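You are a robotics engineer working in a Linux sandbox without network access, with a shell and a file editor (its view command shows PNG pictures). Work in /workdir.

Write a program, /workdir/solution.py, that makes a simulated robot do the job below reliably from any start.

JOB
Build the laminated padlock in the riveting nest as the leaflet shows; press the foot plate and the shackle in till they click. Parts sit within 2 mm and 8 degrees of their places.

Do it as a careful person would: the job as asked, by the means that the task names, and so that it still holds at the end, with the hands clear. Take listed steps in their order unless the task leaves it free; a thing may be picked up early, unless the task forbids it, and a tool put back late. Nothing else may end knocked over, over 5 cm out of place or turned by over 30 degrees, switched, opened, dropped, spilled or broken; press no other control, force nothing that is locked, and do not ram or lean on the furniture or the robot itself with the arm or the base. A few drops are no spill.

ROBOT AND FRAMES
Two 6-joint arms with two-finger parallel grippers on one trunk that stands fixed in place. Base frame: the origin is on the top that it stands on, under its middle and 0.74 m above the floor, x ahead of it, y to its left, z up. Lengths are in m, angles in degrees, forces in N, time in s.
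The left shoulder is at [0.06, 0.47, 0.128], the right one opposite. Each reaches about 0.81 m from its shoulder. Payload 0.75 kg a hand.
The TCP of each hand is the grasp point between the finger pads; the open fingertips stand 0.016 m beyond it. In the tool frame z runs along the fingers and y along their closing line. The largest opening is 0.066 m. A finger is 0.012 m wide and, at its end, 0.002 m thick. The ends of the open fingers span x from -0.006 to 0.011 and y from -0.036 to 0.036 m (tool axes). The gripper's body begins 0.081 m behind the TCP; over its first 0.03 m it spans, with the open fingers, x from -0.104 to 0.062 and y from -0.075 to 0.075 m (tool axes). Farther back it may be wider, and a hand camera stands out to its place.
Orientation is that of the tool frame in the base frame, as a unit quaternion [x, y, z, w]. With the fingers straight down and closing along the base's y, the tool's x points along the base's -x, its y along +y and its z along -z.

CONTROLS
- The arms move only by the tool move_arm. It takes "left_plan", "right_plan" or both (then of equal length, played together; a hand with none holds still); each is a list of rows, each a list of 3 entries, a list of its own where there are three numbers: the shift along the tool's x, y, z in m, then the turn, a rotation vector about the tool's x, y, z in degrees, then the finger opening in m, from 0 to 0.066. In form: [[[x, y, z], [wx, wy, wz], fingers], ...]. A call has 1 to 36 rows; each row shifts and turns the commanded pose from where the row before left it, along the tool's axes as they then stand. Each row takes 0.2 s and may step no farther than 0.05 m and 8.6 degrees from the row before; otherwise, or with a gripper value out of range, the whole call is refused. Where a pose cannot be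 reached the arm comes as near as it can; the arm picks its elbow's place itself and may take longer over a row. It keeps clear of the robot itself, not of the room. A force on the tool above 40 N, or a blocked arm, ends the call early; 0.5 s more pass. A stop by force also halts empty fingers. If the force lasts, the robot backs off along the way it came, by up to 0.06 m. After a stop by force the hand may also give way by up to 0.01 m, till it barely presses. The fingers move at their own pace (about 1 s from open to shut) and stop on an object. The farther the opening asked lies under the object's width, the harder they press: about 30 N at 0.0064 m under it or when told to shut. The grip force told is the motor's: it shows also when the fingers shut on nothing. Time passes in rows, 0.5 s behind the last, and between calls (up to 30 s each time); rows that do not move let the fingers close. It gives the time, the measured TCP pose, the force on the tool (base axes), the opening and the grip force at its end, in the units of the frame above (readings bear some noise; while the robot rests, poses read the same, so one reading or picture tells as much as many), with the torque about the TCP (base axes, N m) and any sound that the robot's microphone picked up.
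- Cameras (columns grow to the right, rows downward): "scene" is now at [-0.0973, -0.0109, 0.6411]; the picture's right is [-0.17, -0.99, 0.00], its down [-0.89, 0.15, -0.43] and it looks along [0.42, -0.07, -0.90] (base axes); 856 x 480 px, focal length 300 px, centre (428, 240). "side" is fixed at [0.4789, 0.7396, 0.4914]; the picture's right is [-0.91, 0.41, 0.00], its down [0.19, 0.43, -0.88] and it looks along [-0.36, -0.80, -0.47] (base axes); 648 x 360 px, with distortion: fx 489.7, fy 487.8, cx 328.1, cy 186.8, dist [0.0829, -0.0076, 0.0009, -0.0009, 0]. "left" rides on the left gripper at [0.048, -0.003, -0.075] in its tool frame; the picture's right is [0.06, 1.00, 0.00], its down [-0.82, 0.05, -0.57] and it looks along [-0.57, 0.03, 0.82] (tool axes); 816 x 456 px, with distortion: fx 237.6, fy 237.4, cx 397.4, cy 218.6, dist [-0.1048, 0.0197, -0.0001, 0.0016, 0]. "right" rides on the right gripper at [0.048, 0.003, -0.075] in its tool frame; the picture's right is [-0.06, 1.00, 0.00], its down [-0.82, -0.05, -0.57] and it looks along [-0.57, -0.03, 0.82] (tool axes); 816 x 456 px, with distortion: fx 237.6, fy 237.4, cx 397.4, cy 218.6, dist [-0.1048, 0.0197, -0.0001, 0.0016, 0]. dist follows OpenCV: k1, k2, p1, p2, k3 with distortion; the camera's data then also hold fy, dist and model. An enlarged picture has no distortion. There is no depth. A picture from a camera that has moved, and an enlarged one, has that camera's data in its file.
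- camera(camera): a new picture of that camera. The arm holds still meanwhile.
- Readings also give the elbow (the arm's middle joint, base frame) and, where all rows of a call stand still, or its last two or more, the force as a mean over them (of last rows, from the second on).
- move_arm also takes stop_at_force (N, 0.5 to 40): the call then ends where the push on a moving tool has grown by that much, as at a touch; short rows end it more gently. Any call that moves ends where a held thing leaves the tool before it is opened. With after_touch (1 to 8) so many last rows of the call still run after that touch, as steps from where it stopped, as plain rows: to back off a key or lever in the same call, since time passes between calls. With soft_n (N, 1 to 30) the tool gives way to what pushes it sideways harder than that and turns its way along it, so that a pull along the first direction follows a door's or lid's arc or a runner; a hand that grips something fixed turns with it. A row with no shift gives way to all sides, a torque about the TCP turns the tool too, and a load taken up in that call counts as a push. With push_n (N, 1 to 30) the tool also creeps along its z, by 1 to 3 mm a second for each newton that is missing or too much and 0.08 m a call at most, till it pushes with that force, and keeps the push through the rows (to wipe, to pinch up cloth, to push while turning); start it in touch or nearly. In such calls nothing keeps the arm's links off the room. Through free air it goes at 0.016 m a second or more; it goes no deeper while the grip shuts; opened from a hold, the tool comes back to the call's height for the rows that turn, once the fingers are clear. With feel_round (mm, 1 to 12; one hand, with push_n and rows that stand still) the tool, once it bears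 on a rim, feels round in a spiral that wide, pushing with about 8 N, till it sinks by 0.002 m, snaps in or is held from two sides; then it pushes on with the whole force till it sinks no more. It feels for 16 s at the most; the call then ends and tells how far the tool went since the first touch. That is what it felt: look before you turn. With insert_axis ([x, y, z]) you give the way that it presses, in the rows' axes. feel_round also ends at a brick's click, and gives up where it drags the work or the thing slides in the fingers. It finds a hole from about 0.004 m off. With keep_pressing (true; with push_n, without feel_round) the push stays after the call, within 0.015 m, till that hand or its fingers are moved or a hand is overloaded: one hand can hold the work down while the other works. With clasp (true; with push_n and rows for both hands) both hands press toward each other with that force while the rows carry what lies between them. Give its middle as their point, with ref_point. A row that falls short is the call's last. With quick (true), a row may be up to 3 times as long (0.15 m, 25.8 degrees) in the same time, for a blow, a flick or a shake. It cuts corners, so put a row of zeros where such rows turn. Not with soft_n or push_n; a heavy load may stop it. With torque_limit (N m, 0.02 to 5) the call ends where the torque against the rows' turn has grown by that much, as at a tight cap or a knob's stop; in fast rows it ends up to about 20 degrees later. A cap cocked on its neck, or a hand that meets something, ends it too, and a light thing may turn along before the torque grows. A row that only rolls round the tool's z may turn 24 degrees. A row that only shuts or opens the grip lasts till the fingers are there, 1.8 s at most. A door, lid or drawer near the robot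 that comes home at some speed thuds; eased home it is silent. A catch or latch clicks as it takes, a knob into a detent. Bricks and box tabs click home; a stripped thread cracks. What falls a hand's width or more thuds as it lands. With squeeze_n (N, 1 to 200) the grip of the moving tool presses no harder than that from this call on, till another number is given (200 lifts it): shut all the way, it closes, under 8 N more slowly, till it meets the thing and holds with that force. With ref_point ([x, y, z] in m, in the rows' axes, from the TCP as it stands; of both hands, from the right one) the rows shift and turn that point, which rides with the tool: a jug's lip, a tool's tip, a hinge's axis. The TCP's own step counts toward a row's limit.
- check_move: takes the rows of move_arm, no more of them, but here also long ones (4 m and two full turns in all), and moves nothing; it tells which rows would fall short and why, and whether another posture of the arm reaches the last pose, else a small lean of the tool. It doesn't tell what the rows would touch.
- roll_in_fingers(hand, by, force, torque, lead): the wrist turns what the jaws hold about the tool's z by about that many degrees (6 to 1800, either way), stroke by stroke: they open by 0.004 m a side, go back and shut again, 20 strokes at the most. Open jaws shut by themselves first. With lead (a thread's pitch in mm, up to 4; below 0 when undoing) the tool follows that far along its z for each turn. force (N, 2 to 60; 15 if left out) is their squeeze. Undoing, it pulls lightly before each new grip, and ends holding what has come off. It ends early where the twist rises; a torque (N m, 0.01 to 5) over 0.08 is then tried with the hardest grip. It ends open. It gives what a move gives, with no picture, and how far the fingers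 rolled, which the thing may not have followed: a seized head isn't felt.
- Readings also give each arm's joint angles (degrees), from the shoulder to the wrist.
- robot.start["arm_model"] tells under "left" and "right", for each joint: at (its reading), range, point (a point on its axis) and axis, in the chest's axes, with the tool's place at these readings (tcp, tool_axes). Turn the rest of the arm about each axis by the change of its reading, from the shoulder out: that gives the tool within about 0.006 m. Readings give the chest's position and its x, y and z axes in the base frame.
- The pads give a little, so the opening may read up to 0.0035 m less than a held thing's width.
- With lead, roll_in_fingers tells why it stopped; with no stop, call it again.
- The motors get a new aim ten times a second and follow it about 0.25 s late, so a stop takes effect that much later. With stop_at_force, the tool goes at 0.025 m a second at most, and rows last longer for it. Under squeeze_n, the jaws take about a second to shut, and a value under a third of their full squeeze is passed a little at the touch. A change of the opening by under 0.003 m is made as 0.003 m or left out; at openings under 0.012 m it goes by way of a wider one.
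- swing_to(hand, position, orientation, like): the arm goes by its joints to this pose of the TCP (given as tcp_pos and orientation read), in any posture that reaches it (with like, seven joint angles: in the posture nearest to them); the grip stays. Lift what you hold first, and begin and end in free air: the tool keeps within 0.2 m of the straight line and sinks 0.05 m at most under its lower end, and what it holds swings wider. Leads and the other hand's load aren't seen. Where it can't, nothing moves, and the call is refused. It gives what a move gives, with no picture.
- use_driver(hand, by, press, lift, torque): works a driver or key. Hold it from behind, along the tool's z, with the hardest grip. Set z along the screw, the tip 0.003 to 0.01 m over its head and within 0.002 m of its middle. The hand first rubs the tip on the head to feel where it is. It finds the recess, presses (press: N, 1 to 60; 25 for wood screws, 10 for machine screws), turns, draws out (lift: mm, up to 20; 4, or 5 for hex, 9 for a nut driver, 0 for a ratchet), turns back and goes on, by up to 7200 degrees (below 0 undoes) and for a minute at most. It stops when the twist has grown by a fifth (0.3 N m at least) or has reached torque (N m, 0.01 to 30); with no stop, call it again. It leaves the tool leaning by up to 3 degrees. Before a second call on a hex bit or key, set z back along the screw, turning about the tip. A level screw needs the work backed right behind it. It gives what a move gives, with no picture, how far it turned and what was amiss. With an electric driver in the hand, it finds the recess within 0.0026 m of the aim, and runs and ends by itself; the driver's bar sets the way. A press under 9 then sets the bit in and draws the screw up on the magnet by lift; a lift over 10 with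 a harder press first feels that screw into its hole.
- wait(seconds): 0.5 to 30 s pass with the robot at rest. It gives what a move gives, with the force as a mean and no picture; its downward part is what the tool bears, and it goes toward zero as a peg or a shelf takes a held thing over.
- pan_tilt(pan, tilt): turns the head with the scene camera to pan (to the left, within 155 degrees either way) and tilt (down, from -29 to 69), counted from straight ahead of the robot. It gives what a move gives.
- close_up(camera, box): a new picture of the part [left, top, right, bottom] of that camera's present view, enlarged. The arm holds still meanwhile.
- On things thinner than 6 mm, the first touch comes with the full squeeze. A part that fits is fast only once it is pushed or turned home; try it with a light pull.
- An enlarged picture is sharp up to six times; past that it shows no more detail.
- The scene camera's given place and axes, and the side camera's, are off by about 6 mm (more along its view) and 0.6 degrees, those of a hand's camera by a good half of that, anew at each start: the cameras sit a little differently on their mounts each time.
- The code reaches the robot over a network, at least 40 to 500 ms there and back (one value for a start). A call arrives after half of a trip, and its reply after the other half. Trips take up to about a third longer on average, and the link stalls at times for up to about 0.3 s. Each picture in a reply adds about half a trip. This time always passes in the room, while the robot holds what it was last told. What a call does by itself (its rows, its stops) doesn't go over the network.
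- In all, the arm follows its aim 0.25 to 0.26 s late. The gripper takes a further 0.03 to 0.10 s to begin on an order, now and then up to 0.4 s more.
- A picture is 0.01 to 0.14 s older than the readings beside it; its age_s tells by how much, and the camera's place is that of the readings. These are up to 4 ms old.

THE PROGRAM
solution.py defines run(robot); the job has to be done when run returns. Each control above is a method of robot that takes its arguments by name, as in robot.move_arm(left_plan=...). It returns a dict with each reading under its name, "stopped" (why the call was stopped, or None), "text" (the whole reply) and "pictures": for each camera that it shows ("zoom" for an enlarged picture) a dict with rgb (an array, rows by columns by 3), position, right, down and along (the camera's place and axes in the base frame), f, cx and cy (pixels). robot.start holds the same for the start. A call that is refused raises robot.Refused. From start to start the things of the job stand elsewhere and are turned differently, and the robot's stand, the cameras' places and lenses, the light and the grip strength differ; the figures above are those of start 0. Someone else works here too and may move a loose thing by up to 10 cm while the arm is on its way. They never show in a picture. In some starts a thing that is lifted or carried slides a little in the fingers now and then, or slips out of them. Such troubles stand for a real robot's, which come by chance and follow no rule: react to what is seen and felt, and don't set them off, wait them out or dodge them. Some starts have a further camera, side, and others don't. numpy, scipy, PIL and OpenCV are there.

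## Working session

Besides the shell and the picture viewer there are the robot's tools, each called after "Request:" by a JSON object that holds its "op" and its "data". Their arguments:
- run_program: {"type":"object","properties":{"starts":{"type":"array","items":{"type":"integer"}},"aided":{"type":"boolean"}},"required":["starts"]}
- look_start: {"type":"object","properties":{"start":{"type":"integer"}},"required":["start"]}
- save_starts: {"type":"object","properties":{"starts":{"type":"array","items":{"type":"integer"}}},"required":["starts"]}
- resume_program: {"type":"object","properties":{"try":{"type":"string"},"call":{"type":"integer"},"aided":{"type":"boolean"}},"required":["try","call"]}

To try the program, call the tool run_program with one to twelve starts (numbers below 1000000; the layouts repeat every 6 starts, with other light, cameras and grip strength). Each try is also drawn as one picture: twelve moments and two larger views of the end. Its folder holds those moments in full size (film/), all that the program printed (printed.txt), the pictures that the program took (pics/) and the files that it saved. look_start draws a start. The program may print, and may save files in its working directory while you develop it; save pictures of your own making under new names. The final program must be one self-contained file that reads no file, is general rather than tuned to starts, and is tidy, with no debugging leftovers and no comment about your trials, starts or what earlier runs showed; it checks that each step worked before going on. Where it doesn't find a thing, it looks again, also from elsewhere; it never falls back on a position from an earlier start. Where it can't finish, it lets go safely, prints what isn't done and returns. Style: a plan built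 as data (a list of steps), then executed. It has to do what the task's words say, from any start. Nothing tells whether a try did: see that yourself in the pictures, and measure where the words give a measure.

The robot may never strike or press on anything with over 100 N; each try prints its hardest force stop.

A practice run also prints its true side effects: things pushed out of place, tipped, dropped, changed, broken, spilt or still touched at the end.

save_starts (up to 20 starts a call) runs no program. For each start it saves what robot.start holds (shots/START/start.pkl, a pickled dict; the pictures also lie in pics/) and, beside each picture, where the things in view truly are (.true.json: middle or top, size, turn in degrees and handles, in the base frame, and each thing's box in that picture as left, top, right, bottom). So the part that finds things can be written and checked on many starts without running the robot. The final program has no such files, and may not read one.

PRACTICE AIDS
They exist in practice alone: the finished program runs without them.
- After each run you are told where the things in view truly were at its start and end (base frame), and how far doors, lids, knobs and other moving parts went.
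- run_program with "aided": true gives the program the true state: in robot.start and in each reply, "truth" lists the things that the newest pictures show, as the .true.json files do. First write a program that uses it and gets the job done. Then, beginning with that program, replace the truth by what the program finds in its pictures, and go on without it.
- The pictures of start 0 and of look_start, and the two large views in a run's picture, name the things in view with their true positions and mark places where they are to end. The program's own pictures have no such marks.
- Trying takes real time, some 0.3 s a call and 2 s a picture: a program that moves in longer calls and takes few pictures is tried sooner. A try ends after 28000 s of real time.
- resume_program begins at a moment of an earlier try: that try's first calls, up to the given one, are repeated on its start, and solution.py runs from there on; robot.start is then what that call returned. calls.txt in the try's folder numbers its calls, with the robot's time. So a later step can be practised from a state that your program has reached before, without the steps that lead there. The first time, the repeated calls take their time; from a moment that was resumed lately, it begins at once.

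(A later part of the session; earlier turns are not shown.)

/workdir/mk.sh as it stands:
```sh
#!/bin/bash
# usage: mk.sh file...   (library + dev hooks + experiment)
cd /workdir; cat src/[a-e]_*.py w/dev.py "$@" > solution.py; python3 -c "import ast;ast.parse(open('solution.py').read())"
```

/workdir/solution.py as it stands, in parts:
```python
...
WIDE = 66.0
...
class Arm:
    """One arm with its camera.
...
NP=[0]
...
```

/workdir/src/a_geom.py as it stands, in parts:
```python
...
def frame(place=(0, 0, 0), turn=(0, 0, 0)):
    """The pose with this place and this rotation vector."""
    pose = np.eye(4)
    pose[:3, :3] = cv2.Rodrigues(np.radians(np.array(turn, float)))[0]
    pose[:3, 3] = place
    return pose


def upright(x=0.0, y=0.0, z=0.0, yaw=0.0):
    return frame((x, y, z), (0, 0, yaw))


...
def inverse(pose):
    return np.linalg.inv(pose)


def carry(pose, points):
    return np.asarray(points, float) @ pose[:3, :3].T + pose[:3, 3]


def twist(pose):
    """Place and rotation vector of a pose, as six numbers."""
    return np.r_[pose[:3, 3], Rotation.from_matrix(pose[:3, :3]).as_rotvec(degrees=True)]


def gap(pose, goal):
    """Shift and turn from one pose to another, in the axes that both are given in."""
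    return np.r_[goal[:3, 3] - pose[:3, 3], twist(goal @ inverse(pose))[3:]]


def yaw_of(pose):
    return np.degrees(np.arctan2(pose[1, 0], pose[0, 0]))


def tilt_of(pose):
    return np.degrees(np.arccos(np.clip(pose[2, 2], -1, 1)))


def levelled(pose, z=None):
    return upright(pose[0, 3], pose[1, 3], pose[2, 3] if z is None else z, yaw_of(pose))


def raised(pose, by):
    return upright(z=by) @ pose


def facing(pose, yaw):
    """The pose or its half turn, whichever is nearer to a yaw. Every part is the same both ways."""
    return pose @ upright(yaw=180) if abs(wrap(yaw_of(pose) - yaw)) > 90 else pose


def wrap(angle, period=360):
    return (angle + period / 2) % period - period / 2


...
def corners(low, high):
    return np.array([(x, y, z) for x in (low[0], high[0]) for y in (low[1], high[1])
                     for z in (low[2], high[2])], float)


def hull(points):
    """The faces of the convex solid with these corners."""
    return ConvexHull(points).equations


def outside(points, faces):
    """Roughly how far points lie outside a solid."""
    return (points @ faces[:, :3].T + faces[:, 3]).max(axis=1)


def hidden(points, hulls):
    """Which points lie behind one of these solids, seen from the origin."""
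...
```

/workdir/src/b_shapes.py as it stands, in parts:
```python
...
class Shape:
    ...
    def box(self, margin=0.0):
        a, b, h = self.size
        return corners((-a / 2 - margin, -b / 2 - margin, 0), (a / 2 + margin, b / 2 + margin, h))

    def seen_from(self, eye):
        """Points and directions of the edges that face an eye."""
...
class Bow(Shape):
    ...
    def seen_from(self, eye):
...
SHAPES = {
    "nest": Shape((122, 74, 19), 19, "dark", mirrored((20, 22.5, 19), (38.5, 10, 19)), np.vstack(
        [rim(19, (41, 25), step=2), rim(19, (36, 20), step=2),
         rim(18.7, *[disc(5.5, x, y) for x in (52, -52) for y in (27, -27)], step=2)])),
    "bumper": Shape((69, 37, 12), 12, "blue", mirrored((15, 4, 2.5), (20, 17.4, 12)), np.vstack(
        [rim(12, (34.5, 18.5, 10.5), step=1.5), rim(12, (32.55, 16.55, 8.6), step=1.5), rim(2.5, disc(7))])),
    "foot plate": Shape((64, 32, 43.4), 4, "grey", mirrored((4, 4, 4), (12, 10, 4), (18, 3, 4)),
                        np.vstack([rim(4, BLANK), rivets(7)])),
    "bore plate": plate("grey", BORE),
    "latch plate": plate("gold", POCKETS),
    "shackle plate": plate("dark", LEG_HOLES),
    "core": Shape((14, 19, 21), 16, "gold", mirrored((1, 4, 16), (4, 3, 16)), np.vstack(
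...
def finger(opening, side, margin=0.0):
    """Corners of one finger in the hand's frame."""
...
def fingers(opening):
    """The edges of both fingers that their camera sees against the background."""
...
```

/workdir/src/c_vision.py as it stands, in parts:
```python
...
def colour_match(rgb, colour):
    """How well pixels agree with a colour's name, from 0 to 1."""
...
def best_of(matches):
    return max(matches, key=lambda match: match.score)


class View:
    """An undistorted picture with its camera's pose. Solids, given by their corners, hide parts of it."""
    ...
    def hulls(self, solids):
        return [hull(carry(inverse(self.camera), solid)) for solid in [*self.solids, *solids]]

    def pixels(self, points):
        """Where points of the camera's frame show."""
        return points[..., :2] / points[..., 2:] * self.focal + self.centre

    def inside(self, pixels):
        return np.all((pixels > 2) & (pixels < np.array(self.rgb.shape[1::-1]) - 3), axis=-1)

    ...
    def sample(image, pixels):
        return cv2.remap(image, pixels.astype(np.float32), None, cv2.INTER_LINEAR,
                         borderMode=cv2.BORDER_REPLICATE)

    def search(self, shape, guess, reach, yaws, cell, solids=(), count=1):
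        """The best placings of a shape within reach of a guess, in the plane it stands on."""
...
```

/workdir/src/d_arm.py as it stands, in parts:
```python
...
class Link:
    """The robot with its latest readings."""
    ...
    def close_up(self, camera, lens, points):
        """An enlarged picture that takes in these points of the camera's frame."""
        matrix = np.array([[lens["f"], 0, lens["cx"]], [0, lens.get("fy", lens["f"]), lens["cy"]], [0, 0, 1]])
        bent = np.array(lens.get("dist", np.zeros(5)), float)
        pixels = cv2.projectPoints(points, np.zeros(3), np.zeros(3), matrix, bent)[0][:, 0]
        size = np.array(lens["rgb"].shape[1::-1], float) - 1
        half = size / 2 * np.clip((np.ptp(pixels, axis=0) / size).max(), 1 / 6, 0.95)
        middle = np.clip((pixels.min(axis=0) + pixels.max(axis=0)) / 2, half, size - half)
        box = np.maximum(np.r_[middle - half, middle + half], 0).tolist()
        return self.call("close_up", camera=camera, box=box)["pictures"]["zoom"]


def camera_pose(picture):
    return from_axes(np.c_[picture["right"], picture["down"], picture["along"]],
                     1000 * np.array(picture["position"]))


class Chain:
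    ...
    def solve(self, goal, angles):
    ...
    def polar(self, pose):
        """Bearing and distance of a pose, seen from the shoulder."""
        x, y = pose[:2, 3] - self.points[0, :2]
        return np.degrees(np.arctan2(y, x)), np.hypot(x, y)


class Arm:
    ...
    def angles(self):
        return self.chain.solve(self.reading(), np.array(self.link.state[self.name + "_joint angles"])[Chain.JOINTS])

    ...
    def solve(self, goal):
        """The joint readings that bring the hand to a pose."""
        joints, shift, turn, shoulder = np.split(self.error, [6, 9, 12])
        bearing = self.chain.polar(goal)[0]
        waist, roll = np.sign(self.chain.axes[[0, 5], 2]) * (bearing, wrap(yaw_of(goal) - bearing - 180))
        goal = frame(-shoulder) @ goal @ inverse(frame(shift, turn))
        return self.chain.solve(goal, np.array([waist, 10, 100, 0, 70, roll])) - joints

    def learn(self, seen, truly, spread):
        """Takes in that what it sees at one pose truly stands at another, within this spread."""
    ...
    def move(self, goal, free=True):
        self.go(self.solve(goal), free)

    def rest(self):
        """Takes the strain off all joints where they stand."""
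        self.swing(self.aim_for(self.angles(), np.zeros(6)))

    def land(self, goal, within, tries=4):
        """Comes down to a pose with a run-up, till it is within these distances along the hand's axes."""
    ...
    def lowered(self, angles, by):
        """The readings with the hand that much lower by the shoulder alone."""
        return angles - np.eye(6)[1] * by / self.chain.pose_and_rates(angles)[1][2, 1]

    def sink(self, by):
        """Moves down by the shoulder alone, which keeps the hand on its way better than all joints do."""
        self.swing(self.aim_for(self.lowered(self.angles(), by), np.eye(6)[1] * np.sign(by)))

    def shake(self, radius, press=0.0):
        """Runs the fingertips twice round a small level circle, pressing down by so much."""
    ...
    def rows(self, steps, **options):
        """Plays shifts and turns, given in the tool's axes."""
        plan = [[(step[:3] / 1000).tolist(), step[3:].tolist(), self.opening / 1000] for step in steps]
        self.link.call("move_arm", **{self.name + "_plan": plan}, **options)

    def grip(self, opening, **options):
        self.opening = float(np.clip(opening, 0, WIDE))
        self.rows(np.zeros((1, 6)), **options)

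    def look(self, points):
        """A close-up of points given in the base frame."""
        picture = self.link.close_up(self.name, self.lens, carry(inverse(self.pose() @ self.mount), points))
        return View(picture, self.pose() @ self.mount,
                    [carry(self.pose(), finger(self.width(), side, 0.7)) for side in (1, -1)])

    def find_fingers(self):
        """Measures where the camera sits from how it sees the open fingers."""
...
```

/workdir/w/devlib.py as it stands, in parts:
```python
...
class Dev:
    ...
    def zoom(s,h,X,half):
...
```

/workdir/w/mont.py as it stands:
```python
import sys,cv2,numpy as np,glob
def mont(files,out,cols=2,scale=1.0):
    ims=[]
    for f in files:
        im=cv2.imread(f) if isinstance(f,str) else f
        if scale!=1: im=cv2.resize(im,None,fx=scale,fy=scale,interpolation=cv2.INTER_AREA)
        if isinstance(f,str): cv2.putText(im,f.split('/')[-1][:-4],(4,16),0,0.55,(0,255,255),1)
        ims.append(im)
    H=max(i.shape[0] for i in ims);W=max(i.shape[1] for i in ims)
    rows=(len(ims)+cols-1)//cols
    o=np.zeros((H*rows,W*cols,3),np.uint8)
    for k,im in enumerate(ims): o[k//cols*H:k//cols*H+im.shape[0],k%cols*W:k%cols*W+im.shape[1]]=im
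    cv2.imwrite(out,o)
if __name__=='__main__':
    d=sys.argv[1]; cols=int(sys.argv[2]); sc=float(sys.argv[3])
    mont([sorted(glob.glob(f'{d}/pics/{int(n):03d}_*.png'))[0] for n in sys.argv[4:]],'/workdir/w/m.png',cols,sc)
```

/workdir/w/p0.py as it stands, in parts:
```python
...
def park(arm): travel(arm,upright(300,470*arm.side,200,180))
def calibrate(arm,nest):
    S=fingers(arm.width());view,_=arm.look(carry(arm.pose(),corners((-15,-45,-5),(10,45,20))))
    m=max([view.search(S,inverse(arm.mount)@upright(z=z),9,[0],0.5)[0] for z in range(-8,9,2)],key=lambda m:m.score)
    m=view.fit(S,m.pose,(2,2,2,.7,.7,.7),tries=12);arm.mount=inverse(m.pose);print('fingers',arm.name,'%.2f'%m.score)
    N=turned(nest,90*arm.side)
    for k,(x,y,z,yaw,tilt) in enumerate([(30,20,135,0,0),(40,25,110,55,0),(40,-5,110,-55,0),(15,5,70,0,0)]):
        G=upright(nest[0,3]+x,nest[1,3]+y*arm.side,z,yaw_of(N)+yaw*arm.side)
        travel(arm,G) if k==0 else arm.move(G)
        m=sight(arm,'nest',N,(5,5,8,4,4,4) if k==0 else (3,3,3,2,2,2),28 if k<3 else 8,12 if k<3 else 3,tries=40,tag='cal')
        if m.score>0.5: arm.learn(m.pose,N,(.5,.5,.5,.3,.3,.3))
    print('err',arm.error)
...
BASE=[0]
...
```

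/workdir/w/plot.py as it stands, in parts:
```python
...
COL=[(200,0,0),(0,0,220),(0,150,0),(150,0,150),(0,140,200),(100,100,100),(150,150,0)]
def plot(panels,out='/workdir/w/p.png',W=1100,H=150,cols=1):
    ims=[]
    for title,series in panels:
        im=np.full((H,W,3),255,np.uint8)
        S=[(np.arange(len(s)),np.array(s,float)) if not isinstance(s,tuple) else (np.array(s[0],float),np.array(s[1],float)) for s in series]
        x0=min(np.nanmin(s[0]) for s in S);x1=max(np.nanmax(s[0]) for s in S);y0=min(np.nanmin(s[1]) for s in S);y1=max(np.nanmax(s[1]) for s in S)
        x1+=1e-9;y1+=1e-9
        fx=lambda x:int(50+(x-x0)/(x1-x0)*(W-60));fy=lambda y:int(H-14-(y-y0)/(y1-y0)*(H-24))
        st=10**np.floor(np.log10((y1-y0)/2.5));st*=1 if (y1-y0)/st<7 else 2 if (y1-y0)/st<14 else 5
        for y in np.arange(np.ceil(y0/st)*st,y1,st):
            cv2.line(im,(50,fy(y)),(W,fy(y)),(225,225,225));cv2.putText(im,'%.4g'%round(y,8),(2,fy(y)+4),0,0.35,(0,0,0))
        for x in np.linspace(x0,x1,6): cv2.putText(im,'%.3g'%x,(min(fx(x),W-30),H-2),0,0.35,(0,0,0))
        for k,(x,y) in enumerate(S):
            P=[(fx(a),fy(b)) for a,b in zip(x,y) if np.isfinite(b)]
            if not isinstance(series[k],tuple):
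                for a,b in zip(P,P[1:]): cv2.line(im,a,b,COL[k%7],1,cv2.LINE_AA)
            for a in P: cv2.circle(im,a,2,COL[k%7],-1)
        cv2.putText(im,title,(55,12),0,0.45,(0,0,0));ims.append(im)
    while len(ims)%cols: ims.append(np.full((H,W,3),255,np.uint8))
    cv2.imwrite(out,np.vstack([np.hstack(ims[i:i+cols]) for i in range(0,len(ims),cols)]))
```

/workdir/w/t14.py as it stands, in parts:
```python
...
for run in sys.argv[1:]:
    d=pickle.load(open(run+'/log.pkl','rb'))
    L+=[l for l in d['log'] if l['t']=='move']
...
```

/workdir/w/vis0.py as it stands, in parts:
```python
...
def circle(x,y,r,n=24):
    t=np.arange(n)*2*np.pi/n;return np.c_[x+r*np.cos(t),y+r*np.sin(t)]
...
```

```bash
cd /workdir && cat > src/e_job.py <<'E'
# ---------------------------------------------------------------- the plan

@dataclass
class Step:
    action: str
    kind: str = ""
    z: float = 0.0          # height of the part's underside when it is home
    x: float = 0.0          # its place along the lock
    square: bool = False    # first centre what stands in the plate below
    shake: bool = False     # centre what stands in this plate before letting go


PLAN = [
    Step("survey"),
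    Step("calibrate"),
    Step("put", "bumper", 14),
    Step("put", "foot plate", 16.5),
    Step("press", "foot plate", 16.5),
    Step("put", "bore plate", 20.5),
    Step("put", "bore plate", 24.5),
    Step("put", "core", 20.5),
    Step("put", "bore plate", 28.5, shake=True),
    Step("put", "bore plate", 32.5),
    Step("put", "latch plate", 36.5),
    Step("put", "cam", 36.5),
    Step("put", "dog", 36.5, x=10.4),
    Step("put", "dog", 36.5, x=-10.4),
    Step("put", "latch plate", 40.5, square=True, shake=True),
    Step("put", "latch plate", 44.5),
    Step("put", "shackle plate", 48.5),
    Step("put", "shackle plate", 52.5),
    Step("put", "shackle", 38),
    Step("press", "shackle", 38),
    Step("clear"),
]


@dataclass
class Grasp:
    hand: np.ndarray        # the hand's pose in the part's frame
    width: float
    builds: bool = True     # if not, the part is set down elsewhere and taken anew


@dataclass
class Handling:
    grasps: list
    guide: str              # the thing that it goes into
    mouth: float            # the height at which its underside gets there
    within: float           # how closely it is aimed
    proud: float = 0.0      # how far it stands above its place till it is pressed
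    squeeze: float = 200


def with_leans(*grasps, builds=False):
    return [*grasps, *(Grasp(raised(grasp.hand, abs(lean) / 15) @ frame(turn=(0, lean, 0)), grasp.width, builds)
                       for grasp in grasps for lean in (20, -20, 33, -33))]


def crosswise(z, width):
    return Grasp(upright(z=z, yaw=90), width, False)


PLATE = Handling(with_leans(Grasp(upright(z=0.5), 32), crosswise(0.5, 64)), "nest", 60, 0.7)
HANDLING = {
    "bumper": Handling(with_leans(Grasp(upright(z=6.5), 37), Grasp(upright(33.5, 0, 6.5, 90), 2, False)),
                       "nest", 19, 0.6, squeeze=15),
    "foot plate": Handling(with_leans(Grasp(upright(z=22, yaw=68.2), 58.4), Grasp(upright(z=22, yaw=-68.2), 58.4),
                                      Grasp(upright(z=0.7), 32, False)), "bumper", 26, 0.4, proud=1.2),
    "bore plate": PLATE,
    "latch plate": PLATE,
    "shackle plate": PLATE,
    "core": Handling(with_leans(Grasp(upright(z=9.5), 19), crosswise(9.5, 14)), "bore plate", 28.5, 0.5),
    "cam": Handling(with_leans(Grasp(upright(z=5.5), 10), crosswise(5.5, 12)), "latch plate", 40.5, 0.4),
    "dog": Handling(with_leans(Grasp(upright(1, 0, 5.5), 14), crosswise(5.5, 8)), "latch plate", 40.5, 0.4),
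    "shackle": Handling(with_leans(Grasp(upright(z=60), 9.5), builds=True), "nest", 56.5, 0.6, proud=1.2),
}


# ---------------------------------------------------------------- the bench

RACK, STAND = 18.0, 6.0     # heights at which the plates and the shackle wait
CLEAR = 130.0               # what is carried clears everything at this height
SEEN = 0.55                 # the least score of a thing that is there
TILES = list(product((50, 280), (225, -225)))


class Setback(Exception):
    """A step didn't work and may be tried again."""


@dataclass(eq=False)
class Part:
    kind: str
    pose: np.ndarray

    def solid(self, margin=0.5):
        return carry(self.pose, SHAPES[self.kind].box(margin))

    def body(self):
        """Like solid, without what stands out of its top."""
        shape = SHAPES[self.kind]
        return carry(self.pose, shape.box(0.5) * (1, 1, shape.level / shape.size[2]))

    def top(self):
        a, b, h = SHAPES[self.kind].size
        return carry(self.pose, slab(a / 2, b / 2, h))


def slab(a, b, z):
    """Points all over a level rectangle."""
    return np.array([(x, y, z) for x in np.linspace(-a, a, int(a / 3) + 2) for y in np.linspace(-b, b, int(b / 3) + 2)])


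def column(x, y, *tiers):
    """Points round an upright stack of cylinders, each given by its radius and its heights."""
    return np.array([(x + r * np.cos(a), y + r * np.sin(a), z) for r, low, high in tiers
                     for z in np.arange(low, high + 1, 15) for a in np.radians(np.arange(0, 360, 10))])


def waiting(kind):
    """The shape that a part has while it waits, and the heights at which it may lie."""
    if kind == "shackle":
        return "stand", [STAND]
    return kind, [RACK, 0.0] if HANDLING.get(kind) is PLATE else [0.0]


def at_height(pose, eye, z):
    """The pose moved along the line of sight to another height."""
    return frame((pose[:3, 3] - eye) * (z - pose[2, 3]) / (pose[2, 3] - eye[2])) @ pose


def identify(views, counts, known):
    """Finds so many parts of each kind in overviews of the bench, the large ones first."""
    found = []
    for large in (True, False):
        taken, candidates = [part.solid(4) for part in known + found], []
        for (view, middle, reach), kind in product(views, +counts):
            name, heights = waiting(kind)
            shape = SHAPES[name]
            if (shape.size[0] > 30) != large:
                continue
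            yaws, cell, count = (np.arange(0, 180, 6), 1.5, 6) if large else (np.arange(0, 180, 15), 1.0, 4)
            for rough in view.search(shape, upright(*middle, heights[0]), reach, yaws, cell, taken, count):
                if rough.score > 0.2:
                    closer = view.search(shape, rough.pose, 4, np.arange(-6, 7, 3), 0.55 * cell, taken)[0]
                    fitted = view.fit(shape, closer.pose, (2, 2, 0.3, 0.2, 0.2, 3), taken, tries=2)
                    candidates.append(((closer.score + fitted.score) / 2, Part(kind, levelled(fitted.pose))))
        for score, part in sorted(candidates, key=lambda candidate: -candidate[0]):
            apart = all(np.hypot(*gap(part.pose, other.pose)[:2]) > (25 if large else 8) for other in found)
            if score > 0.52 and apart and sum(other.kind == part.kind for other in found) < counts[part.kind]:
                found.append(part)
    return found


def clearance(poses, opening, points):
    """The least distance between points and a hand at these poses."""
    solids = [hull(solid) for solid in (finger(opening, 1), finger(opening, -1), BODY)]
    return min(outside(carry(inverse(pose), points), faces).min() for pose in poses for faces in solids)


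# ---------------------------------------------------------------- the job

@dataclass
class Load:
    part: Part              # as it lay when it was taken
    grasp: Grasp
    held: np.ndarray        # its pose in the hand's frame


class Job:
    def __init__(self, robot):
        self.link = Link(robot)
        self.arms = [Arm(self.link, name) for name in ("left", "right")]
        self.arm, self.load = self.arms[0], None
        self.nest, self.loose, self.built, self.clicked = None, [], [], set()
        self.rests = np.zeros((0, 3))       # points on the racks and the stand
        self.posts = np.vstack([column(0, 0, (50, 15, 105), (25, 120, 300))]
                               + [column(*arm.chain.points[0, :2], (108, 15, 15), (72, 30, 240)) for arm in self.arms])

    def perform(self, step):
        """Carries out a step, starting afresh after a setback."""
        for attempt in range(6):
            try:
                if attempt:
                    self.clear(step)
                return getattr(self, step.action)(step, attempt)
            except (Setback, self.link.robot.Refused) as trouble:
                print(f"{step.action} {step.kind}: {trouble}")
        raise Setback("tried too often")

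    # moving about

    def obstacles(self, but=None):
        return np.vstack([self.posts, self.rests] + [part.top() for part in self.loose + self.built if part is not but])

    def travel(self, goal):
        """Goes up, across to above a pose and round the robot's own posts."""
        arm = self.arm
        height = CLEAR + (max(0, -self.load.held[2, 3]) if self.load else 0)
        if arm.pose()[2, 3] < height - 15:
            arm.move(raised(arm.pose(), height - arm.pose()[2, 3]))
        start, end = arm.angles(), arm.solve(raised(goal, max(0, height - goal[2, 3])))

        def room(*vias):
            stops = [start, *vias, end]
            path = np.vstack([np.linspace(a, b, 8)[1:-1] for a, b in zip(stops, stops[1:])])
            return clearance([arm.pose(angles) for angles in path], WIDE, self.posts)

        needed = min(25, clearance([arm.pose(start), arm.pose(end)], WIDE, self.posts) - 3)
        if room() < needed:
            vias = [(start + end) / 2 + (waist, 0, 0, 0, 0, share * (end - start)[5])
                    for waist in (0, 8, -8, 16, -16, 30, -30) for share in (0, 0.5, -0.5)]
            arm.go(max(vias, key=lambda via: min(room(via), needed + 15)))
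        arm.go(end)

    def park(self):
        self.travel(upright(300, 470 * self.arm.side, 200, 180))

    def use(self, arm):
        if arm is not self.arm:
            self.park()
            self.arm = arm

    def natural(self, pose):
        """The pose or its half turn, whichever has the camera's side toward the shoulder."""
        return facing(pose, self.arm.chain.polar(pose)[0] + 180)

    def clear(self, step=None, attempt=0):
        """Puts back what is held and takes both hands out of the way."""
        if self.load and self.holding():
            self.set_down(self.load.part.pose)
        self.load = None
        for self.arm in sorted(self.arms, key=lambda arm: arm is not self.arm):
            self.park()
            self.arm.grip(WIDE)

    # looking

    def missing(self):
        return Counter(step.kind for step in PLAN if step.action == "put") - Counter(part.kind for part in self.built)

    def head_views(self, pan):
        self.link.call("pan_tilt", pan=pan, tilt=66)
        lens = self.link.call("camera", camera="scene")["pictures"]["scene"]
        for x, y in TILES:
            tile = carry(inverse(camera_pose(lens)), corners((x - 140, y - 245, 0), (x + 140, y + 245, 0)))
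            picture = self.link.close_up("scene", lens, tile)
            yield View(picture, camera_pose(picture)), (x, y), (130, 240)

    def hand_views(self):
        for arm, x, y in product(self.arms, (280, 130), (280, 90)):
            self.use(arm)
            self.travel(self.natural(upright(x, y * arm.side, 190, 90)))
            middle = (x - 20, y * arm.side)
            yield arm.look(carry(upright(*middle), slab(150, 130, 0))), middle, (150, 130)

    def survey(self, step=None, attempt=0, kind=None):
        """Finds the nest and the loose parts, looking from elsewhere too till that kind is among them."""
        self.clear()
        counts = self.missing() + Counter(nest=int(self.nest is None))
        known = self.built + ([] if self.nest is None else [Part("nest", self.nest)])
        for pan in (0, 30, -30, None):
            views = list(self.hand_views() if pan is None else self.head_views(pan))
            found = identify(views, counts, known)
            if any(part.kind == (kind or "nest") for part in found):
                break
        else:
            raise Setback(f"no {kind or 'nest'} in sight")
        self.loose = [part for part in found if part.kind != "nest"]
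        if self.nest is None:
            self.nest = next(part.pose for part in found if part.kind == "nest")
            self.rests = np.vstack([carry(self.nest, slab(61, 37, 19))] + [
                carry(part.pose, slab(55, 25, 18) if part.kind == "shackle" else slab(32, 45, -6))
                for part in self.loose if part.pose[2, 3] > 3])

    def find(self, name, guess, spread, reach, turn):
        """Looks for a shape by the hand's camera."""
        shape = SHAPES[name]
        view = self.arm.look(carry(guess, shape.box(reach + 4)))
        rough = view.search(shape, guess, reach, np.arange(-turn, turn + 1, 3), 1.0 if shape.size[0] > 30 else 0.6)[0]
        return view.fit(shape, rough.pose, spread, tries=36)

    def calibrate(self, step, attempt):
        """Each arm learns what its readings are off by, from seeing the empty nest from several sides."""
        for arm in sorted(self.arms, key=lambda arm: arm is not self.arm):
            self.use(arm)
            nest, count = self.natural(self.nest), 0
            for k, (x, y, z, yaw) in enumerate([(30, 20, 135, 0), (40, 25, 115, 55), (40, -5, 115, -55), (15, 5, 70, 0)]):
                goal = upright(nest[0, 3] + x, nest[1, 3] + y * arm.side, z, yaw_of(nest) + yaw * arm.side)
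                if k == 0:
                    self.travel(goal)
                    if not arm.find_fingers():
                        raise Setback("the camera doesn't see the fingers")
                elif k < 3 or count:
                    arm.move(goal)
                match = (self.find("nest", nest, (3, 3, 3, 2, 2, 2), 8, 3) if count > 1 else
                         self.find("nest", nest, (5, 5, 8, 4, 4, 4), 35, 12))
                if match.score > 0.5:
                    arm.learn(match.pose, nest, (0.5, 0.5, 0.5, 0.3, 0.3, 0.3))
                    count += 1
            if count < 2:
                raise Setback("the hand's camera doesn't find the nest")

    def view_nest(self):
        """A picture of the nest, what hides parts of it, and where the nest is in it."""
        view = self.arm.look(carry(self.nest, corners((-62, -38, 15), (62, 38, 50))))
        solids = [Part(self.load.part.kind, self.arm.pose() @ self.load.held).body()] if self.load else []
        match = view.fit(SHAPES["nest"], self.nest, (1.5, 1.5, 1.5, 0.5, 0.5, 1),
                         solids + [part.body() for part in self.built])
        return view, solids, match.pose if match.score > SEEN else self.nest

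    # taking a part

    def choices(self, kind):
        """The ways to take a part of this kind, the safest first."""
        options = []
        for part in (part for part in self.loose if part.kind == kind):
            points = self.obstacles(but=part)
            for arm, grasp, flip in product(self.arms, HANDLING[kind].grasps, (0, 180)):
                hand = part.pose @ upright(yaw=flip) @ grasp.hand
                bearing, distance = arm.chain.polar(hand)
                roll = abs(wrap(yaw_of(hand) - bearing - 180))
                if distance < 620 and roll < 165:
                    room = clearance([hand], min(grasp.width + 16, WIDE), points)
                    behind = max(0, -100 - carry(hand, BODY)[:, 0].min())
                    cost = (4 * max(0, 5 - room) + 20 * (not grasp.builds) + tilt_of(hand) / 4
                            + roll / 30 + distance / 50 + behind / 8 + (arm is not self.arm))
                    options.append((cost, arm, part, flip, grasp))
        return [option[1:] for option in sorted(options, key=lambda option: option[0])]

    def sight_loose(self, part, pose, far):
        """Where a loose part lies. A large one that lies flat also tells the arm its height and lean."""
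        name, heights = waiting(part.kind)
        shape, arm = SHAPES[name], self.arm
        large, reach, turn = shape.size[0] > 30, 22 if far else 4, 12 if far else 3
        spread = (2.5, 2.5, 2.5, 1.2, 1.2, 3) if large else (2, 2, 1.2, 0.6, 0.6, 3)
        view, matches = arm.look(carry(pose, shape.box(reach + 4))), []
        for z in heights if far else [pose[2, 3]]:
            rough = view.search(shape, levelled(pose, z), reach, np.arange(-turn, turn + 1, 3), 1.0 if large else 0.6)
            matches.append(view.fit(shape, rough[0].pose, spread))
        match = best_of(matches)
        if match.score < SEEN:
            raise Setback("it isn't where it was")
        z = min(heights, key=lambda height: abs(height - match.pose[2, 3]))
        if large and abs(z - match.pose[2, 3]) < 5 and tilt_of(match.pose) < 3:
            from_hand = inverse(arm.pose()) @ match.pose
            arm.learn(match.pose, levelled(match.pose, z), (50, 50, 0.5, 0.35, 0.35, 50))
            return levelled(arm.pose() @ from_hand)
        return levelled(match.pose)

    def holding(self):
        return -3.5 < self.arm.width() - self.load.grasp.width < 2 and self.arm.width() > 0.5

    def take(self, part, flip, grasp):
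        arm, pose = self.arm, part.pose @ upright(yaw=flip)
        arm.grip(WIDE)
        self.travel(pose @ grasp.hand @ upright(x=10))
        pose = self.sight_loose(part, pose, True)
        arm.move(raised(pose @ grasp.hand, max(SHAPES[part.kind].size[2] + 12, 25) - grasp.hand[2, 3]))
        pose = self.sight_loose(part, pose, False)
        arm.grip(grasp.width + 16)
        if arm.land(pose @ grasp.hand, (0.8, 0.6, 0.5))[2] > 2:
            raise Setback("the fingers don't get down beside it")
        arm.rest()
        arm.grip(0, squeeze_n=HANDLING[part.kind].squeeze)
        miss = twist(inverse(pose @ grasp.hand) @ arm.pose())[:3] * (1, 0, 1)
        self.load = Load(Part(part.kind, pose), grasp, inverse(grasp.hand @ frame(miss)))
        self.loose.remove(part)
        if not self.holding():
            arm.grip(grasp.width + 16)
            raise Setback("the fingers didn't close on it")
        arm.move(raised(arm.pose(), 25), free=False)

    def set_down(self, pose):
        arm, load = self.arm, self.load
        goal = pose @ inverse(load.held)
        self.travel(goal)
        arm.land(raised(goal, 22 if load.part.kind == "shackle" else 3), (1, 1, 1))
        arm.move(goal, free=False)
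        self.let_go()
        self.loose.append(Part(load.part.kind, pose))

    def let_go(self):
        arm, width = self.arm, self.load.grasp.width
        arm.rest()
        arm.grip(width + (14 if width < 25 else 34))
        self.load = None
        arm.move(raised(arm.pose(), 30), free=False)

    def free_place(self):
        """A place on the bench with room round it, turned to suit the arm."""
        points, side = self.obstacles()[:, :2], self.arm.side
        x, y = max(product(range(140, 281, 20), range(side * 80, side * 301, side * 20)), key=lambda at: min(
            np.linalg.norm(points - at, axis=1).min(), 75) - np.hypot(at[0] - 200, at[1] - side * 200) / 20)
        return upright(x, y, 0, self.arm.chain.polar(upright(x, y))[0] + 180)

    def fetch(self, kind):
        """Takes a part of this kind in a grip that it can be built in with."""
        for _ in range(3):
            for arm, part, flip, grasp in self.choices(kind)[:12]:
                self.use(arm)
                try:
                    self.take(part, flip, grasp)
                    break
                except self.link.robot.Refused:
                    if self.load:
                        raise
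            else:
                raise Setback("none is in reach")
            if grasp.builds:
                return
            place = self.free_place()
            self.set_down(facing(place, yaw_of(place) - yaw_of(grasp.hand)))
        raise Setback("found no good grip")

    # building it in

    def measure_load(self):
        """Looks at how the part sits in the fingers."""
        arm, load = self.arm, self.load
        if not self.holding():
            raise Setback("it slipped out of the fingers")
        shape, guess, spread = SHAPES[load.part.kind], arm.pose() @ load.held, (1.5, 1.5, 1.5, 1.5, 1.5, 1.5)
        view = arm.look(carry(guess, shape.box(7)))
        match = view.fit(shape, guess, spread)
        if match.score < 0.75:
            slides = [arm.pose() @ frame((0, 0, drop), (0, pitch, 0)) @ load.held
                      for drop, pitch in product((0, -3, -6, 3), (0, -7, 7, -14, 14))]
            rough = sorted((view.search(shape, slid, 8, [0], 0.6)[0] for slid in slides), key=lambda found: -found.score)
            match = best_of([match] + [view.fit(shape, found.pose, spread, tries=12) for found in rough[:4]])
        if match.score < SEEN:
            raise Setback("it can't be made out in the fingers")
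        load.held = inverse(arm.pose()) @ match.pose

    def find_seat(self, step):
        """Where the part is to go, as the hand's camera sees it from where it is."""
        view, solids, nest = self.view_nest()
        guide = next((part for part in self.built[::-1] if part.kind == HANDLING[step.kind].guide), None)
        if guide:
            later = [part.body() for part in self.built[self.built.index(guide) + 1:]]
            guess = nest @ inverse(self.nest) @ guide.pose
            match = view.fit(SHAPES[guide.kind], guess, (0.6, 0.6, 0.6, 0.3, 0.3, 0.6), solids + later)
            nest = (match.pose if match.score > SEEN else guess) @ upright(z=-guide.pose[2, 3])
        return facing(levelled(nest @ upright(step.x, 0, step.z)), yaw_of(self.arm.pose() @ self.load.held))

    def above(self, seat):
        """How far the part in the fingers is above its seat."""
        return (self.arm.pose() @ self.load.held)[2, 3] - seat[2, 3]

    def enter(self, step):
        """Brings the part over its seat and a little way in."""
        arm, handling = self.arm, HANDLING[step.kind]
        mouth, seat = handling.mouth - step.z, self.nest @ upright(step.x, 0, step.z)
        ends = [seat @ upright(yaw=flip) for flip in (0, 180)]
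        seat = max(ends, key=lambda end: min(clearance([end @ inverse(self.load.held)], 40, self.posts), 40)
                   - abs(wrap(yaw_of(end @ inverse(self.load.held)) - arm.chain.polar(end)[0] - 180)) / 5)
        self.travel(seat @ inverse(self.load.held))
        for k in range(9):
            if k % 3 == 0:
                arm.move(raised(seat, mouth + 12) @ inverse(self.load.held))
                self.measure_load()
                seat = self.find_seat(step)
            aside = (k > 2) * 0.5 * np.array([np.cos(2.4 * k), np.sin(2.4 * k)])
            touching = arm.solve(seat @ upright(*aside, mouth) @ inverse(self.load.held))
            arm.land(arm.pose(arm.lowered(touching, -2)), (handling.within, handling.within, 0.8))
            arm.sink(min(mouth, 5) + 2)
            if not self.holding():
                raise Setback("it slipped out of the fingers")
            if self.above(seat) < mouth - 1.8:
                return seat
        raise Setback("it doesn't go in")

    def lower(self, step, seat):
        """Takes the part down to where it can be let go, easing it past what stands up from below."""
        arm, handling = self.arm, HANDLING[step.kind]
        stop = max(27 - step.z, 1.8 if step.shake else 0.3) if handling is PLATE else handling.proud + 0.6
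        for k in range(8):
            if self.above(seat) > stop + 0.7:
                arm.move(raised(seat, stop) @ inverse(self.load.held), free=False)
            if self.above(seat) < stop + 1.4:
                if step.shake:
                    arm.shake(1.5)
                return
            if k % 2 and not step.square:
                arm.shake(1 + k / 4, press=2)
            else:
                arm.sink(-3)
                arm.shake(1 + k / 8)
        arm.move(raised(seat, handling.mouth - step.z + 5) @ inverse(self.load.held), free=False)
        raise Setback("it doesn't go down")

    def inspect(self, step):
        """The part's pose if it is at or over its place."""
        arm, seat = self.arm, self.nest @ upright(step.x, 0, step.z)
        shape = SHAPES[step.kind]
        goal = self.natural(self.nest) @ upright(z=max(step.z + shape.size[2] + 18, 70))
        if np.hypot(*gap(arm.pose(), goal)[:2]) > 30:
            self.travel(goal)
        arm.move(goal)
        arm.grip(WIDE)
        view, _, nest = self.view_nest()
        seen = nest @ inverse(self.nest)
        if step.kind == "shackle":
            view = arm.look(carry(seat, shape.box(6)))
        match = view.fit(shape, seen @ seat, (0.7, 0.7, 3, 2, 2, 1.5), tries=36)
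        return inverse(seen) @ match.pose if match.score > SEEN else None

    def is_home(self, step, pose):
        if pose is None:
            return False
        miss = twist(inverse(self.nest @ upright(step.x, 0, step.z)) @ pose)
        return np.hypot(*miss[:2]) < 2 and -2.5 < miss[2] < 2 + HANDLING[step.kind].proud and np.hypot(*miss[3:5]) < 4

    def jiggle(self, part):
        """Lifts a plate a little on its rivets and shakes it, which centres what stands in it."""
        arm, goal = self.arm, self.natural(levelled(part.pose)) @ upright(z=1.5)
        self.travel(goal)
        arm.grip(50)
        arm.land(goal, (1, 0.6, 0.5))
        arm.rest()
        arm.grip(0, squeeze_n=10)
        arm.sink(-1)
        arm.shake(1.5)
        arm.rest()
        arm.grip(WIDE)
        arm.move(raised(goal, 30), free=False)

    def put(self, step, attempt):
        clicks = self.link.clicks
        pose = self.inspect(step) if attempt else None
        if not self.is_home(step, pose):
            if step.square:
                self.jiggle(next(part for part in self.built[::-1] if part.kind == step.kind))
            if attempt or all(part.kind != step.kind for part in self.loose):
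                self.survey(kind=step.kind)
            self.fetch(step.kind)
            self.lower(step, self.enter(step))
            self.let_go()
            pose = self.inspect(step)
        if self.link.clicks > clicks:
            self.clicked.add(step.kind)
        if not self.is_home(step, pose):
            raise Setback("it doesn't sit in its place")
        self.built.append(Part(step.kind, levelled(pose, step.z)))

    def press(self, step, attempt):
        """Presses on the part's middle with the fingertips till it clicks."""
        if step.kind in self.clicked:
            return
        arm, clicks = self.arm, self.link.clicks
        top = self.natural(self.built[-1].pose) @ (upright(z=72) if step.kind == "shackle" else upright(3, 0, 4))
        if attempt:
            self.travel(top)
        arm.grip(4)
        arm.land(raised(top, 3.5), (1, 0.5, 1))
        arm.sink(4)
        for force in (10, 18, 25, 30):
            if self.link.clicks == clicks:
                arm.rows(np.zeros((6, 6)), push_n=force)
        arm.move(raised(top, 45), free=False)
        arm.grip(WIDE)
        if self.link.clicks == clicks:
            raise Setback("it doesn't click")
        self.clicked.add(step.kind)


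def run(robot):
    job = Job(robot)
    for number, step in enumerate(PLAN):
        try:
            job.perform(step)
        except Setback:
            print("Not done:", ", ".join(f"{rest.action} {rest.kind}".strip() for rest in PLAN[number:-1]))
            return
    print("The padlock is built.")
E
cat > w/dev.py <<'E'


# ---- development hooks
import pickle, time, sys, traceback
LOG=[];NP=[0];BASE=[0];VERBOSE=[]
np.set_printoptions(precision=1,suppress=True,linewidth=200)
def ncalls(): return BASE[0]+sum(l['t']=='call' for l in LOG)
def say(*a): VERBOSE.append('%d '%ncalls()+' '.join(str(x) for x in a))
_call=Link.call
def call(self,control,**kw):
    try: r=_call(self,control,**kw)
    except self.robot.Refused as e:
        say('REFUSED',control,e);LOG.append(dict(t='refused',control=control,kw=kw));raise
    if r['pictures']: NP[0]+=1
    LOG.append(dict(t='call',control=control,kw={k:v for k,v in kw.items() if not k.endswith('_plan')},npic=NP[0],r={k:v for k,v in r.items() if k not in('pictures','text') and (k!='truth' or r['pictures'])}))
    if r['stopped']: say('STOPPED',r['stopped']);print('STOPPED',ncalls(),r['stopped'])
    if r.get('heard'): say('HEARD',r['heard'])
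    return r
Link.call=call
_go=Arm.go
def go(self,angles,free=True):
    q0=self.angles();lead=self.lead.copy()
    _go(self,angles,free)
    LOG.append(dict(t='move',arm=self.name,q0=q0,goal=angles,q=self.angles(),aim=self.aim.copy(),lead=lead,free=free,miss=twist(inverse(self.pose(angles))@self.pose()),n=ncalls()))
Arm.go=go
_vinit=View.__init__
def vinit(self,picture,camera,solids=()):
    _vinit(self,picture,camera,solids);self.n=ncalls();self.key=(picture['f'],picture['cx'],picture['cy'],list(picture['position']))
View.__init__=vinit
_fit=View.fit
def fit(self,shape,guess,spread,solids=(),tries=24):
    m=_fit(self,shape,guess,spread,solids,tries);tag=sys._getframe(1).f_code.co_name
    kind=next((k for k,s in SHAPES.items() if s is shape),'fingers')
    LOG.append(dict(t='sight',kind=kind,guess=guess,pose=m.pose,score=m.score,sol=[*self.solids,*solids],camera=self.camera,spread=spread,tag=tag,n=self.n,key=self.key))
    if tag!='identify': say(' ',tag,kind,'%.2f'%m.score,twist(inverse(guess)@m.pose))
    return m
View.fit=fit
def traced(cls,name,fmt):
    f=getattr(cls,name)
    def g(self,*a,**k):
        r=f(self,*a,**k);t=fmt(self,r,*a,**k)
        if t is not None: say(' ',name,t)
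        return r
    setattr(cls,name,g)
traced(Arm,'land',lambda s,r,*a,**k:r)
traced(Arm,'shake',lambda s,r,*a,**k:(a,k))
traced(Job,'above',lambda s,r,seat:twist(inverse(seat)@s.arm.pose()@s.load.held))
traced(Job,'holding',lambda s,r:None if r else 'NO %.1f'%s.arm.width())
traced(Job,'measure_load',lambda s,r:(twist(s.load.held@s.load.grasp.hand),round(s.arm.width(),1)))
traced(Job,'survey',lambda s,r,*a,**k:' '.join('%s(%d,%d,%d)'%(p.kind[:2]+p.kind[-2:],*p.pose[:2,3],yaw_of(p.pose)) for p in [Part('nest',s.nest)]+s.loose))
traced(Job,'calibrate',lambda s,r,*a:[x.error for x in s.arms])
_take=Job.take
def take(self,part,flip,grasp):
    h=part.pose@upright(yaw=flip)@grasp.hand;b,d=self.arm.chain.polar(h)
    say('TAKE',self.arm.name,part.kind,part.pose[:2,3],'r%d roll%d lean%d'%(d,wrap(yaw_of(h)-b-180),tilt_of(h)),'w',grasp.width,grasp.builds,'room %.0f'%clearance([h],min(grasp.width+16,WIDE),self.obstacles(part)))
    _take(self,part,flip,grasp)
Job.take=take
_setback=Setback.__init__
def setback(self,*a): say('SETBACK',*a);_setback(self,*a)
Setback.__init__=setback
def enc(o,memo):
    if isinstance(o,(Job,Link,Arm,Chain,Part,Load,Grasp)):
        if id(o) in memo: return('REF',id(o))
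        memo.add(id(o));return('OBJ',id(o),type(o).__name__,{k:enc(v,memo) for k,v in o.__dict__.items() if k!='robot'})
    if isinstance(o,dict): return {k:(np.zeros(v.shape[:2]+(0,)) if k=='rgb' else enc(v,memo)) for k,v in o.items() if k not in('truth','text')}
    if isinstance(o,list): return [enc(v,memo) for v in o]
    return o
def dec(o,memo):
    if isinstance(o,tuple) and o and isinstance(o[0],str):
        if o[0]=='REF': return memo[o[1]]
        if o[0]=='OBJ':
            x=memo[o[1]]=object.__new__(globals()[o[2]]);x.__dict__.update({k:dec(v,memo) for k,v in o[3].items()});return x
    if isinstance(o,dict): return {k:dec(v,memo) for k,v in o.items()}
    if isinstance(o,list): return [dec(v,memo) for v in o]
    return o
STATES={}
_perform=Job.perform
def perform(self,step):
    i=[k for k,s in enumerate(PLAN) if s is step][0]
    if i<FIRST[0] or i>LAST[0]: return
    STATES[i]=(ncalls(),pickle.dumps(enc(self,set())));say('STEP',i,step.action,step.kind,step.z,'t=%d cpu=%d'%(self.link.state['clock'],time.process_time()))
    _perform(self,step)
Job.perform=perform
FIRST=[0];LAST=[99];RESUME=[None]
_init=Job.__init__
def init(self,robot):
    if not RESUME[0]: return _init(self,robot)
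    run_,i=RESUME[0];n,blob=pickle.load(open('/workdir/runs/%s/log.pkl'%run_,'rb'))['states'][i]
    self.__dict__.update(dec(pickle.loads(blob),{}).__dict__);self.link.robot=robot;BASE[0]=n;FIRST[0]=i
    print('restored clock',self.link.state['clock'],robot.start['clock'])
Job.__init__=init
_run=run
def run(robot):
    try: _run(robot)
    except Exception: say(traceback.format_exc());print(traceback.format_exc()[-500:])
    finally:
        pickle.dump(dict(log=LOG,states=STATES,start={k:v for k,v in robot.start.items() if k!='pictures'}),open('log.pkl','wb'))
        open('trace.txt','w').write('\n'.join(VERBOSE)+'\n')
E
cat > w/lib.py <<'E'
import sys,glob,json,pickle,os
sys.path.insert(0,'/workdir/w')
from mont import mont
from plot import plot
for f in sorted(glob.glob('/workdir/src/[a-e]_*.py')): exec(compile(open(f).read(),f,'exec'))
np.set_printoptions(precision=2,suppress=True,linewidth=200)
def loadpic(f,camera=None,solids=()):
    d=json.load(open(f[:-4]+'.json'));d['rgb']=cv2.imread(f)[:,:,::-1].copy();v=View(d,camera_pose(d) if camera is None else camera,solids);v.file=f
    return v
def rundir(r): return r if os.path.isdir(r) else sorted(glob.glob('/workdir/runs/%s*'%r))[0]
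_IDX={}
def picfile(run,l):
    if run not in _IDX: _IDX[run]=[(f[:-5]+'.png',json.load(open(f))) for f in sorted(glob.glob(run+'/pics/*zoom.json'),key=lambda f:int(f.split('/')[-1].split('_')[0]))]
    k=l['key'];return min(_IDX[run],key=lambda e:abs(e[1]['f']-k[0])+abs(e[1]['cx']-k[1])+abs(e[1]['cy']-k[2])+1e4*np.abs(np.array(e[1]['position'])-k[3]).sum())[0]
def viewof(run,l): return loadpic(picfile(run,l),l['camera'],l['sol'])
def getlog(run): return pickle.load(open(rundir(run)+'/log.pkl','rb'))
def px(v,P): return v.pixels(carry(inverse(v.camera),P))
def draw(v,shape,pose,im=None,col=(0,0,255),up=1):
    if im is None: im=cv2.resize(v.rgb[:,:,::-1].copy(),None,fx=up,fy=up,interpolation=cv2.INTER_CUBIC)
    c=inverse(v.camera)@pose;P=carry(c,shape.seen_from(inverse(c)[:3,3])[0]);P=P[~hidden(P,v.hulls(()))]
    for u in (v.pixels(P)+.5)*up-.5: cv2.circle(im,(int(round(u[0]*16)),int(round(u[1]*16))),14,col,-1,cv2.LINE_AA,4)
    return im
def crop(v,im,shape,pose,size=400,up=1,margin=2):
    u=px(v,carry(pose,shape.box(margin)))*up;c=(u.min(0)+u.max(0))/2;h=(u.max(0)-u.min(0)).max()/2
    M=np.array([[size/2/h,0,size/2-c[0]*size/2/h],[0,size/2/h,size/2-c[1]*size/2/h]])
    return cv2.warpAffine(im,M,(size,size),flags=cv2.INTER_AREA if h>size/2 else cv2.INTER_LINEAR)
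def label(im,t):
    cv2.putText(im,t,(4,16),0,0.5,(0,255,255),1);return im
E
cat > w/ov.py <<'E'
# usage: ov.py run [full|raw] cols size sel...   sel = call numbers, tags, kinds or tag:kind ; best fit per picture and kind
from lib import *
run=rundir(sys.argv[1]);a=sys.argv[2:];mode=a.pop(0) if a[0] in('full','raw') else '';cols,size=int(a[0]),int(a[1]);sel=a[2:]
best={}
for l in getlog(run)['log']:
    if l['t']=='sight' and l['kind']!='fingers' and l['tag']!='identify' and any(s in(str(l['n']),l['tag'],l['kind'],l['tag']+':'+l['kind'],'%d:%s'%(l['n'],l['kind'])) for s in sel):
        k=(l['n'],'' if mode=='raw' else l['kind'])
        if k not in best or l['score']>best[k]['score']: best[k]=l
ims=[]
for l in best.values():
    v=viewof(run,l);S=SHAPES[l['kind']]
    if mode: im=cv2.resize(draw(v,S,l['pose']) if mode=='full' else v.rgb[:,:,::-1].copy(),None,fx=size/v.rgb.shape[1],fy=size/v.rgb.shape[1],interpolation=cv2.INTER_AREA)
    else: im=crop(v,draw(v,S,l['pose'],up=2),S,l['pose'],size,2)
    ims.append(label(im,'%d %s %s %.2f'%(l['n'],l['tag'],l['kind'],l['score'])))
mont(ims,'w/m.png',cols)
E
cat > w/t17.py <<'E'
from lib import *
import time
for s in (0,2,3,7):
    t0=time.time();V=[]
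    for fn in sorted(glob.glob(f'runs/014_start{s}/pics/*zoom.png'))[:4]:
        v=loadpic(fn);ray=v.camera[:3,:3]@np.r_[(np.array([428,240])-v.centre)/v.focal,1];c=v.camera[:3,3]-ray*v.camera[2,3]/ray[2]
        V.append((v,min(TILES,key=lambda p:np.hypot(*(c[:2]-p))),(130,240)))
    F=identify(V,Counter(st.kind for st in PLAN if st.action=='put')+Counter(nest=1),[])
    print(s,'%.0fs'%(time.time()-t0),len(F),' '.join('%s(%d,%d,%d)'%(p.kind[:2]+p.kind[-2:],*p.pose[:2,3],yaw_of(p.pose)) for p in F))
E
python3 w/t17.py; ./mk.sh
```

```text
0 17s 17 nest(99,7,90) buer(188,228,78) late(234,-126,11) shle(18,144,77) bote(48,-118,169) bote(40,-179,173) bote(32,-240,170) late(245,-187,8) fote(292,239,111) late(256,-247,13) bote(24,-301,176) shte(223,-66,7) shte(212,-5,13) caam(97,222,99) doog(148,306,74) doog(19,297,62) core(191,66,108)
2 16s 16 nest(144,51,90) bote(48,-108,0) bote(51,-171,3) bote(56,-297,5) bote(53,-234,0) shle(-9,197,74) late(269,-94,10) late(279,-155,7) late(290,-217,12) fote(332,294,101) buer(120,216,98) shte(258,-32,6) shte(247,28,12) caam(247,228,102) doog(245,304,123) doog(164,321,48)
3 16s 17 buer(86,-106,78) late(73,325,0) late(70,264,175) bote(317,98,176) bote(322,159,173) late(68,202,-1) bote(313,36,172) bote(326,221,0) shle(271,-291,68) fote(102,-320,118) shte(63,79,0) nest(198,-9,90) shte(65,140,174) caam(277,-151,128) doog(161,-397,128) doog(119,-253,83) core(239,-135,74)
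7 16s 17 nest(103,2,90) bote(99,-317,29) bote(71,-262,24) bote(44,-206,27) bote(16,-150,23) late(203,-169,5) late(214,-294,8) fote(148,252,87) late(209,-232,2) buer(308,132,96) shle(-5,244,110) shte(198,-107,2) shte(193,-45,7) doog(192,227,75) caam(211,155,117) doog(76,262,59) core(88,152,90)
```

```bash
cd /workdir && cat > w/t18.py <<'E'
from lib import *
for s,P in((2,upright(249,99,0,120)),(0,upright(191,66,0,108)),(3,upright(239,-135,0,74))):
  for fn in sorted(glob.glob(f'runs/014_start{s}/pics/*zoom.png'))[:4]:
    v=loadpic(fn);S=SHAPES['core']
    if not v.inside(px(v,P[:3,3])): continue
    r=v.search(S,P,8,np.arange(-15,16,3),.55)[0];f=v.fit(S,r.pose,(2,2,.3,.2,.2,3),tries=2)
    u=px(v,carry(r.pose,S.spots));c=v.sample(v.rgb,u[None])
    r0=v.search(S,P,8,np.arange(-15,16,15),1.)[0]
    print(s,'%.2f %.2f %.2f'%(r0.score,r.score,f.score),twist(r.pose),cv2.cvtColor(c.astype(np.float32),cv2.COLOR_RGB2HSV)[0].T[:2],colour_match(c,'gold').mean())
E
python3 w/t18.py
```

```text
2 0.42 0.50 0.84 [250.5  98.6   0.    0.    0.  120. ] [[50.25 58.6  50.   64.19 56.25 54.89 55.86 54.34]
 [ 0.48  0.26  0.47  0.26  0.38  0.27  0.35  0.4 ]] 0.5439802
0 0.20 0.20 0.79 [191.35  66.69   0.     0.     0.   108.  ] [[51.5  59.   50.66 59.2  51.21 38.77 53.16 58.62]
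 [ 0.47  0.24  0.48  0.29  0.45  0.94  0.45  0.35]] 0.71042943
0 0.47 0.56 0.87 [191.35  66.69   0.     0.     0.   108.  ] [[46.52 53.27 46.29 53.14 49.35 52.57 50.32 56.94]
 [ 0.55  0.43  0.56  0.42  0.49  0.43  0.49  0.39]] 0.9025758
0 0.49 0.61 0.89 [191.35  66.69   0.     0.     0.   108.  ] [[41.57 50.92 41.57 50.92 46.67 52.5  44.79 52.97]
 [ 0.62  0.47  0.62  0.47  0.53  0.44  0.56  0.45]] 0.9828673
3 0.13 0.14 0.80 [ 239. -135.    0.    0.    0.   80.] [[44.24 44.4  48.37 48.87 60.   58.6  55.86 54.83]
 [ 0.61  0.62  0.57  0.57  0.62  0.63  0.55  0.55]] 0.8916472
3 0.53 0.62 0.93 [ 239.38 -135.68    0.      0.      0.     74.  ] [[42.   45.15 42.94 43.92 41.58 43.64 42.55 45.62]
 [ 0.7   0.64  0.69  0.65  0.66  0.57  0.69  0.62]] 0.99851
```

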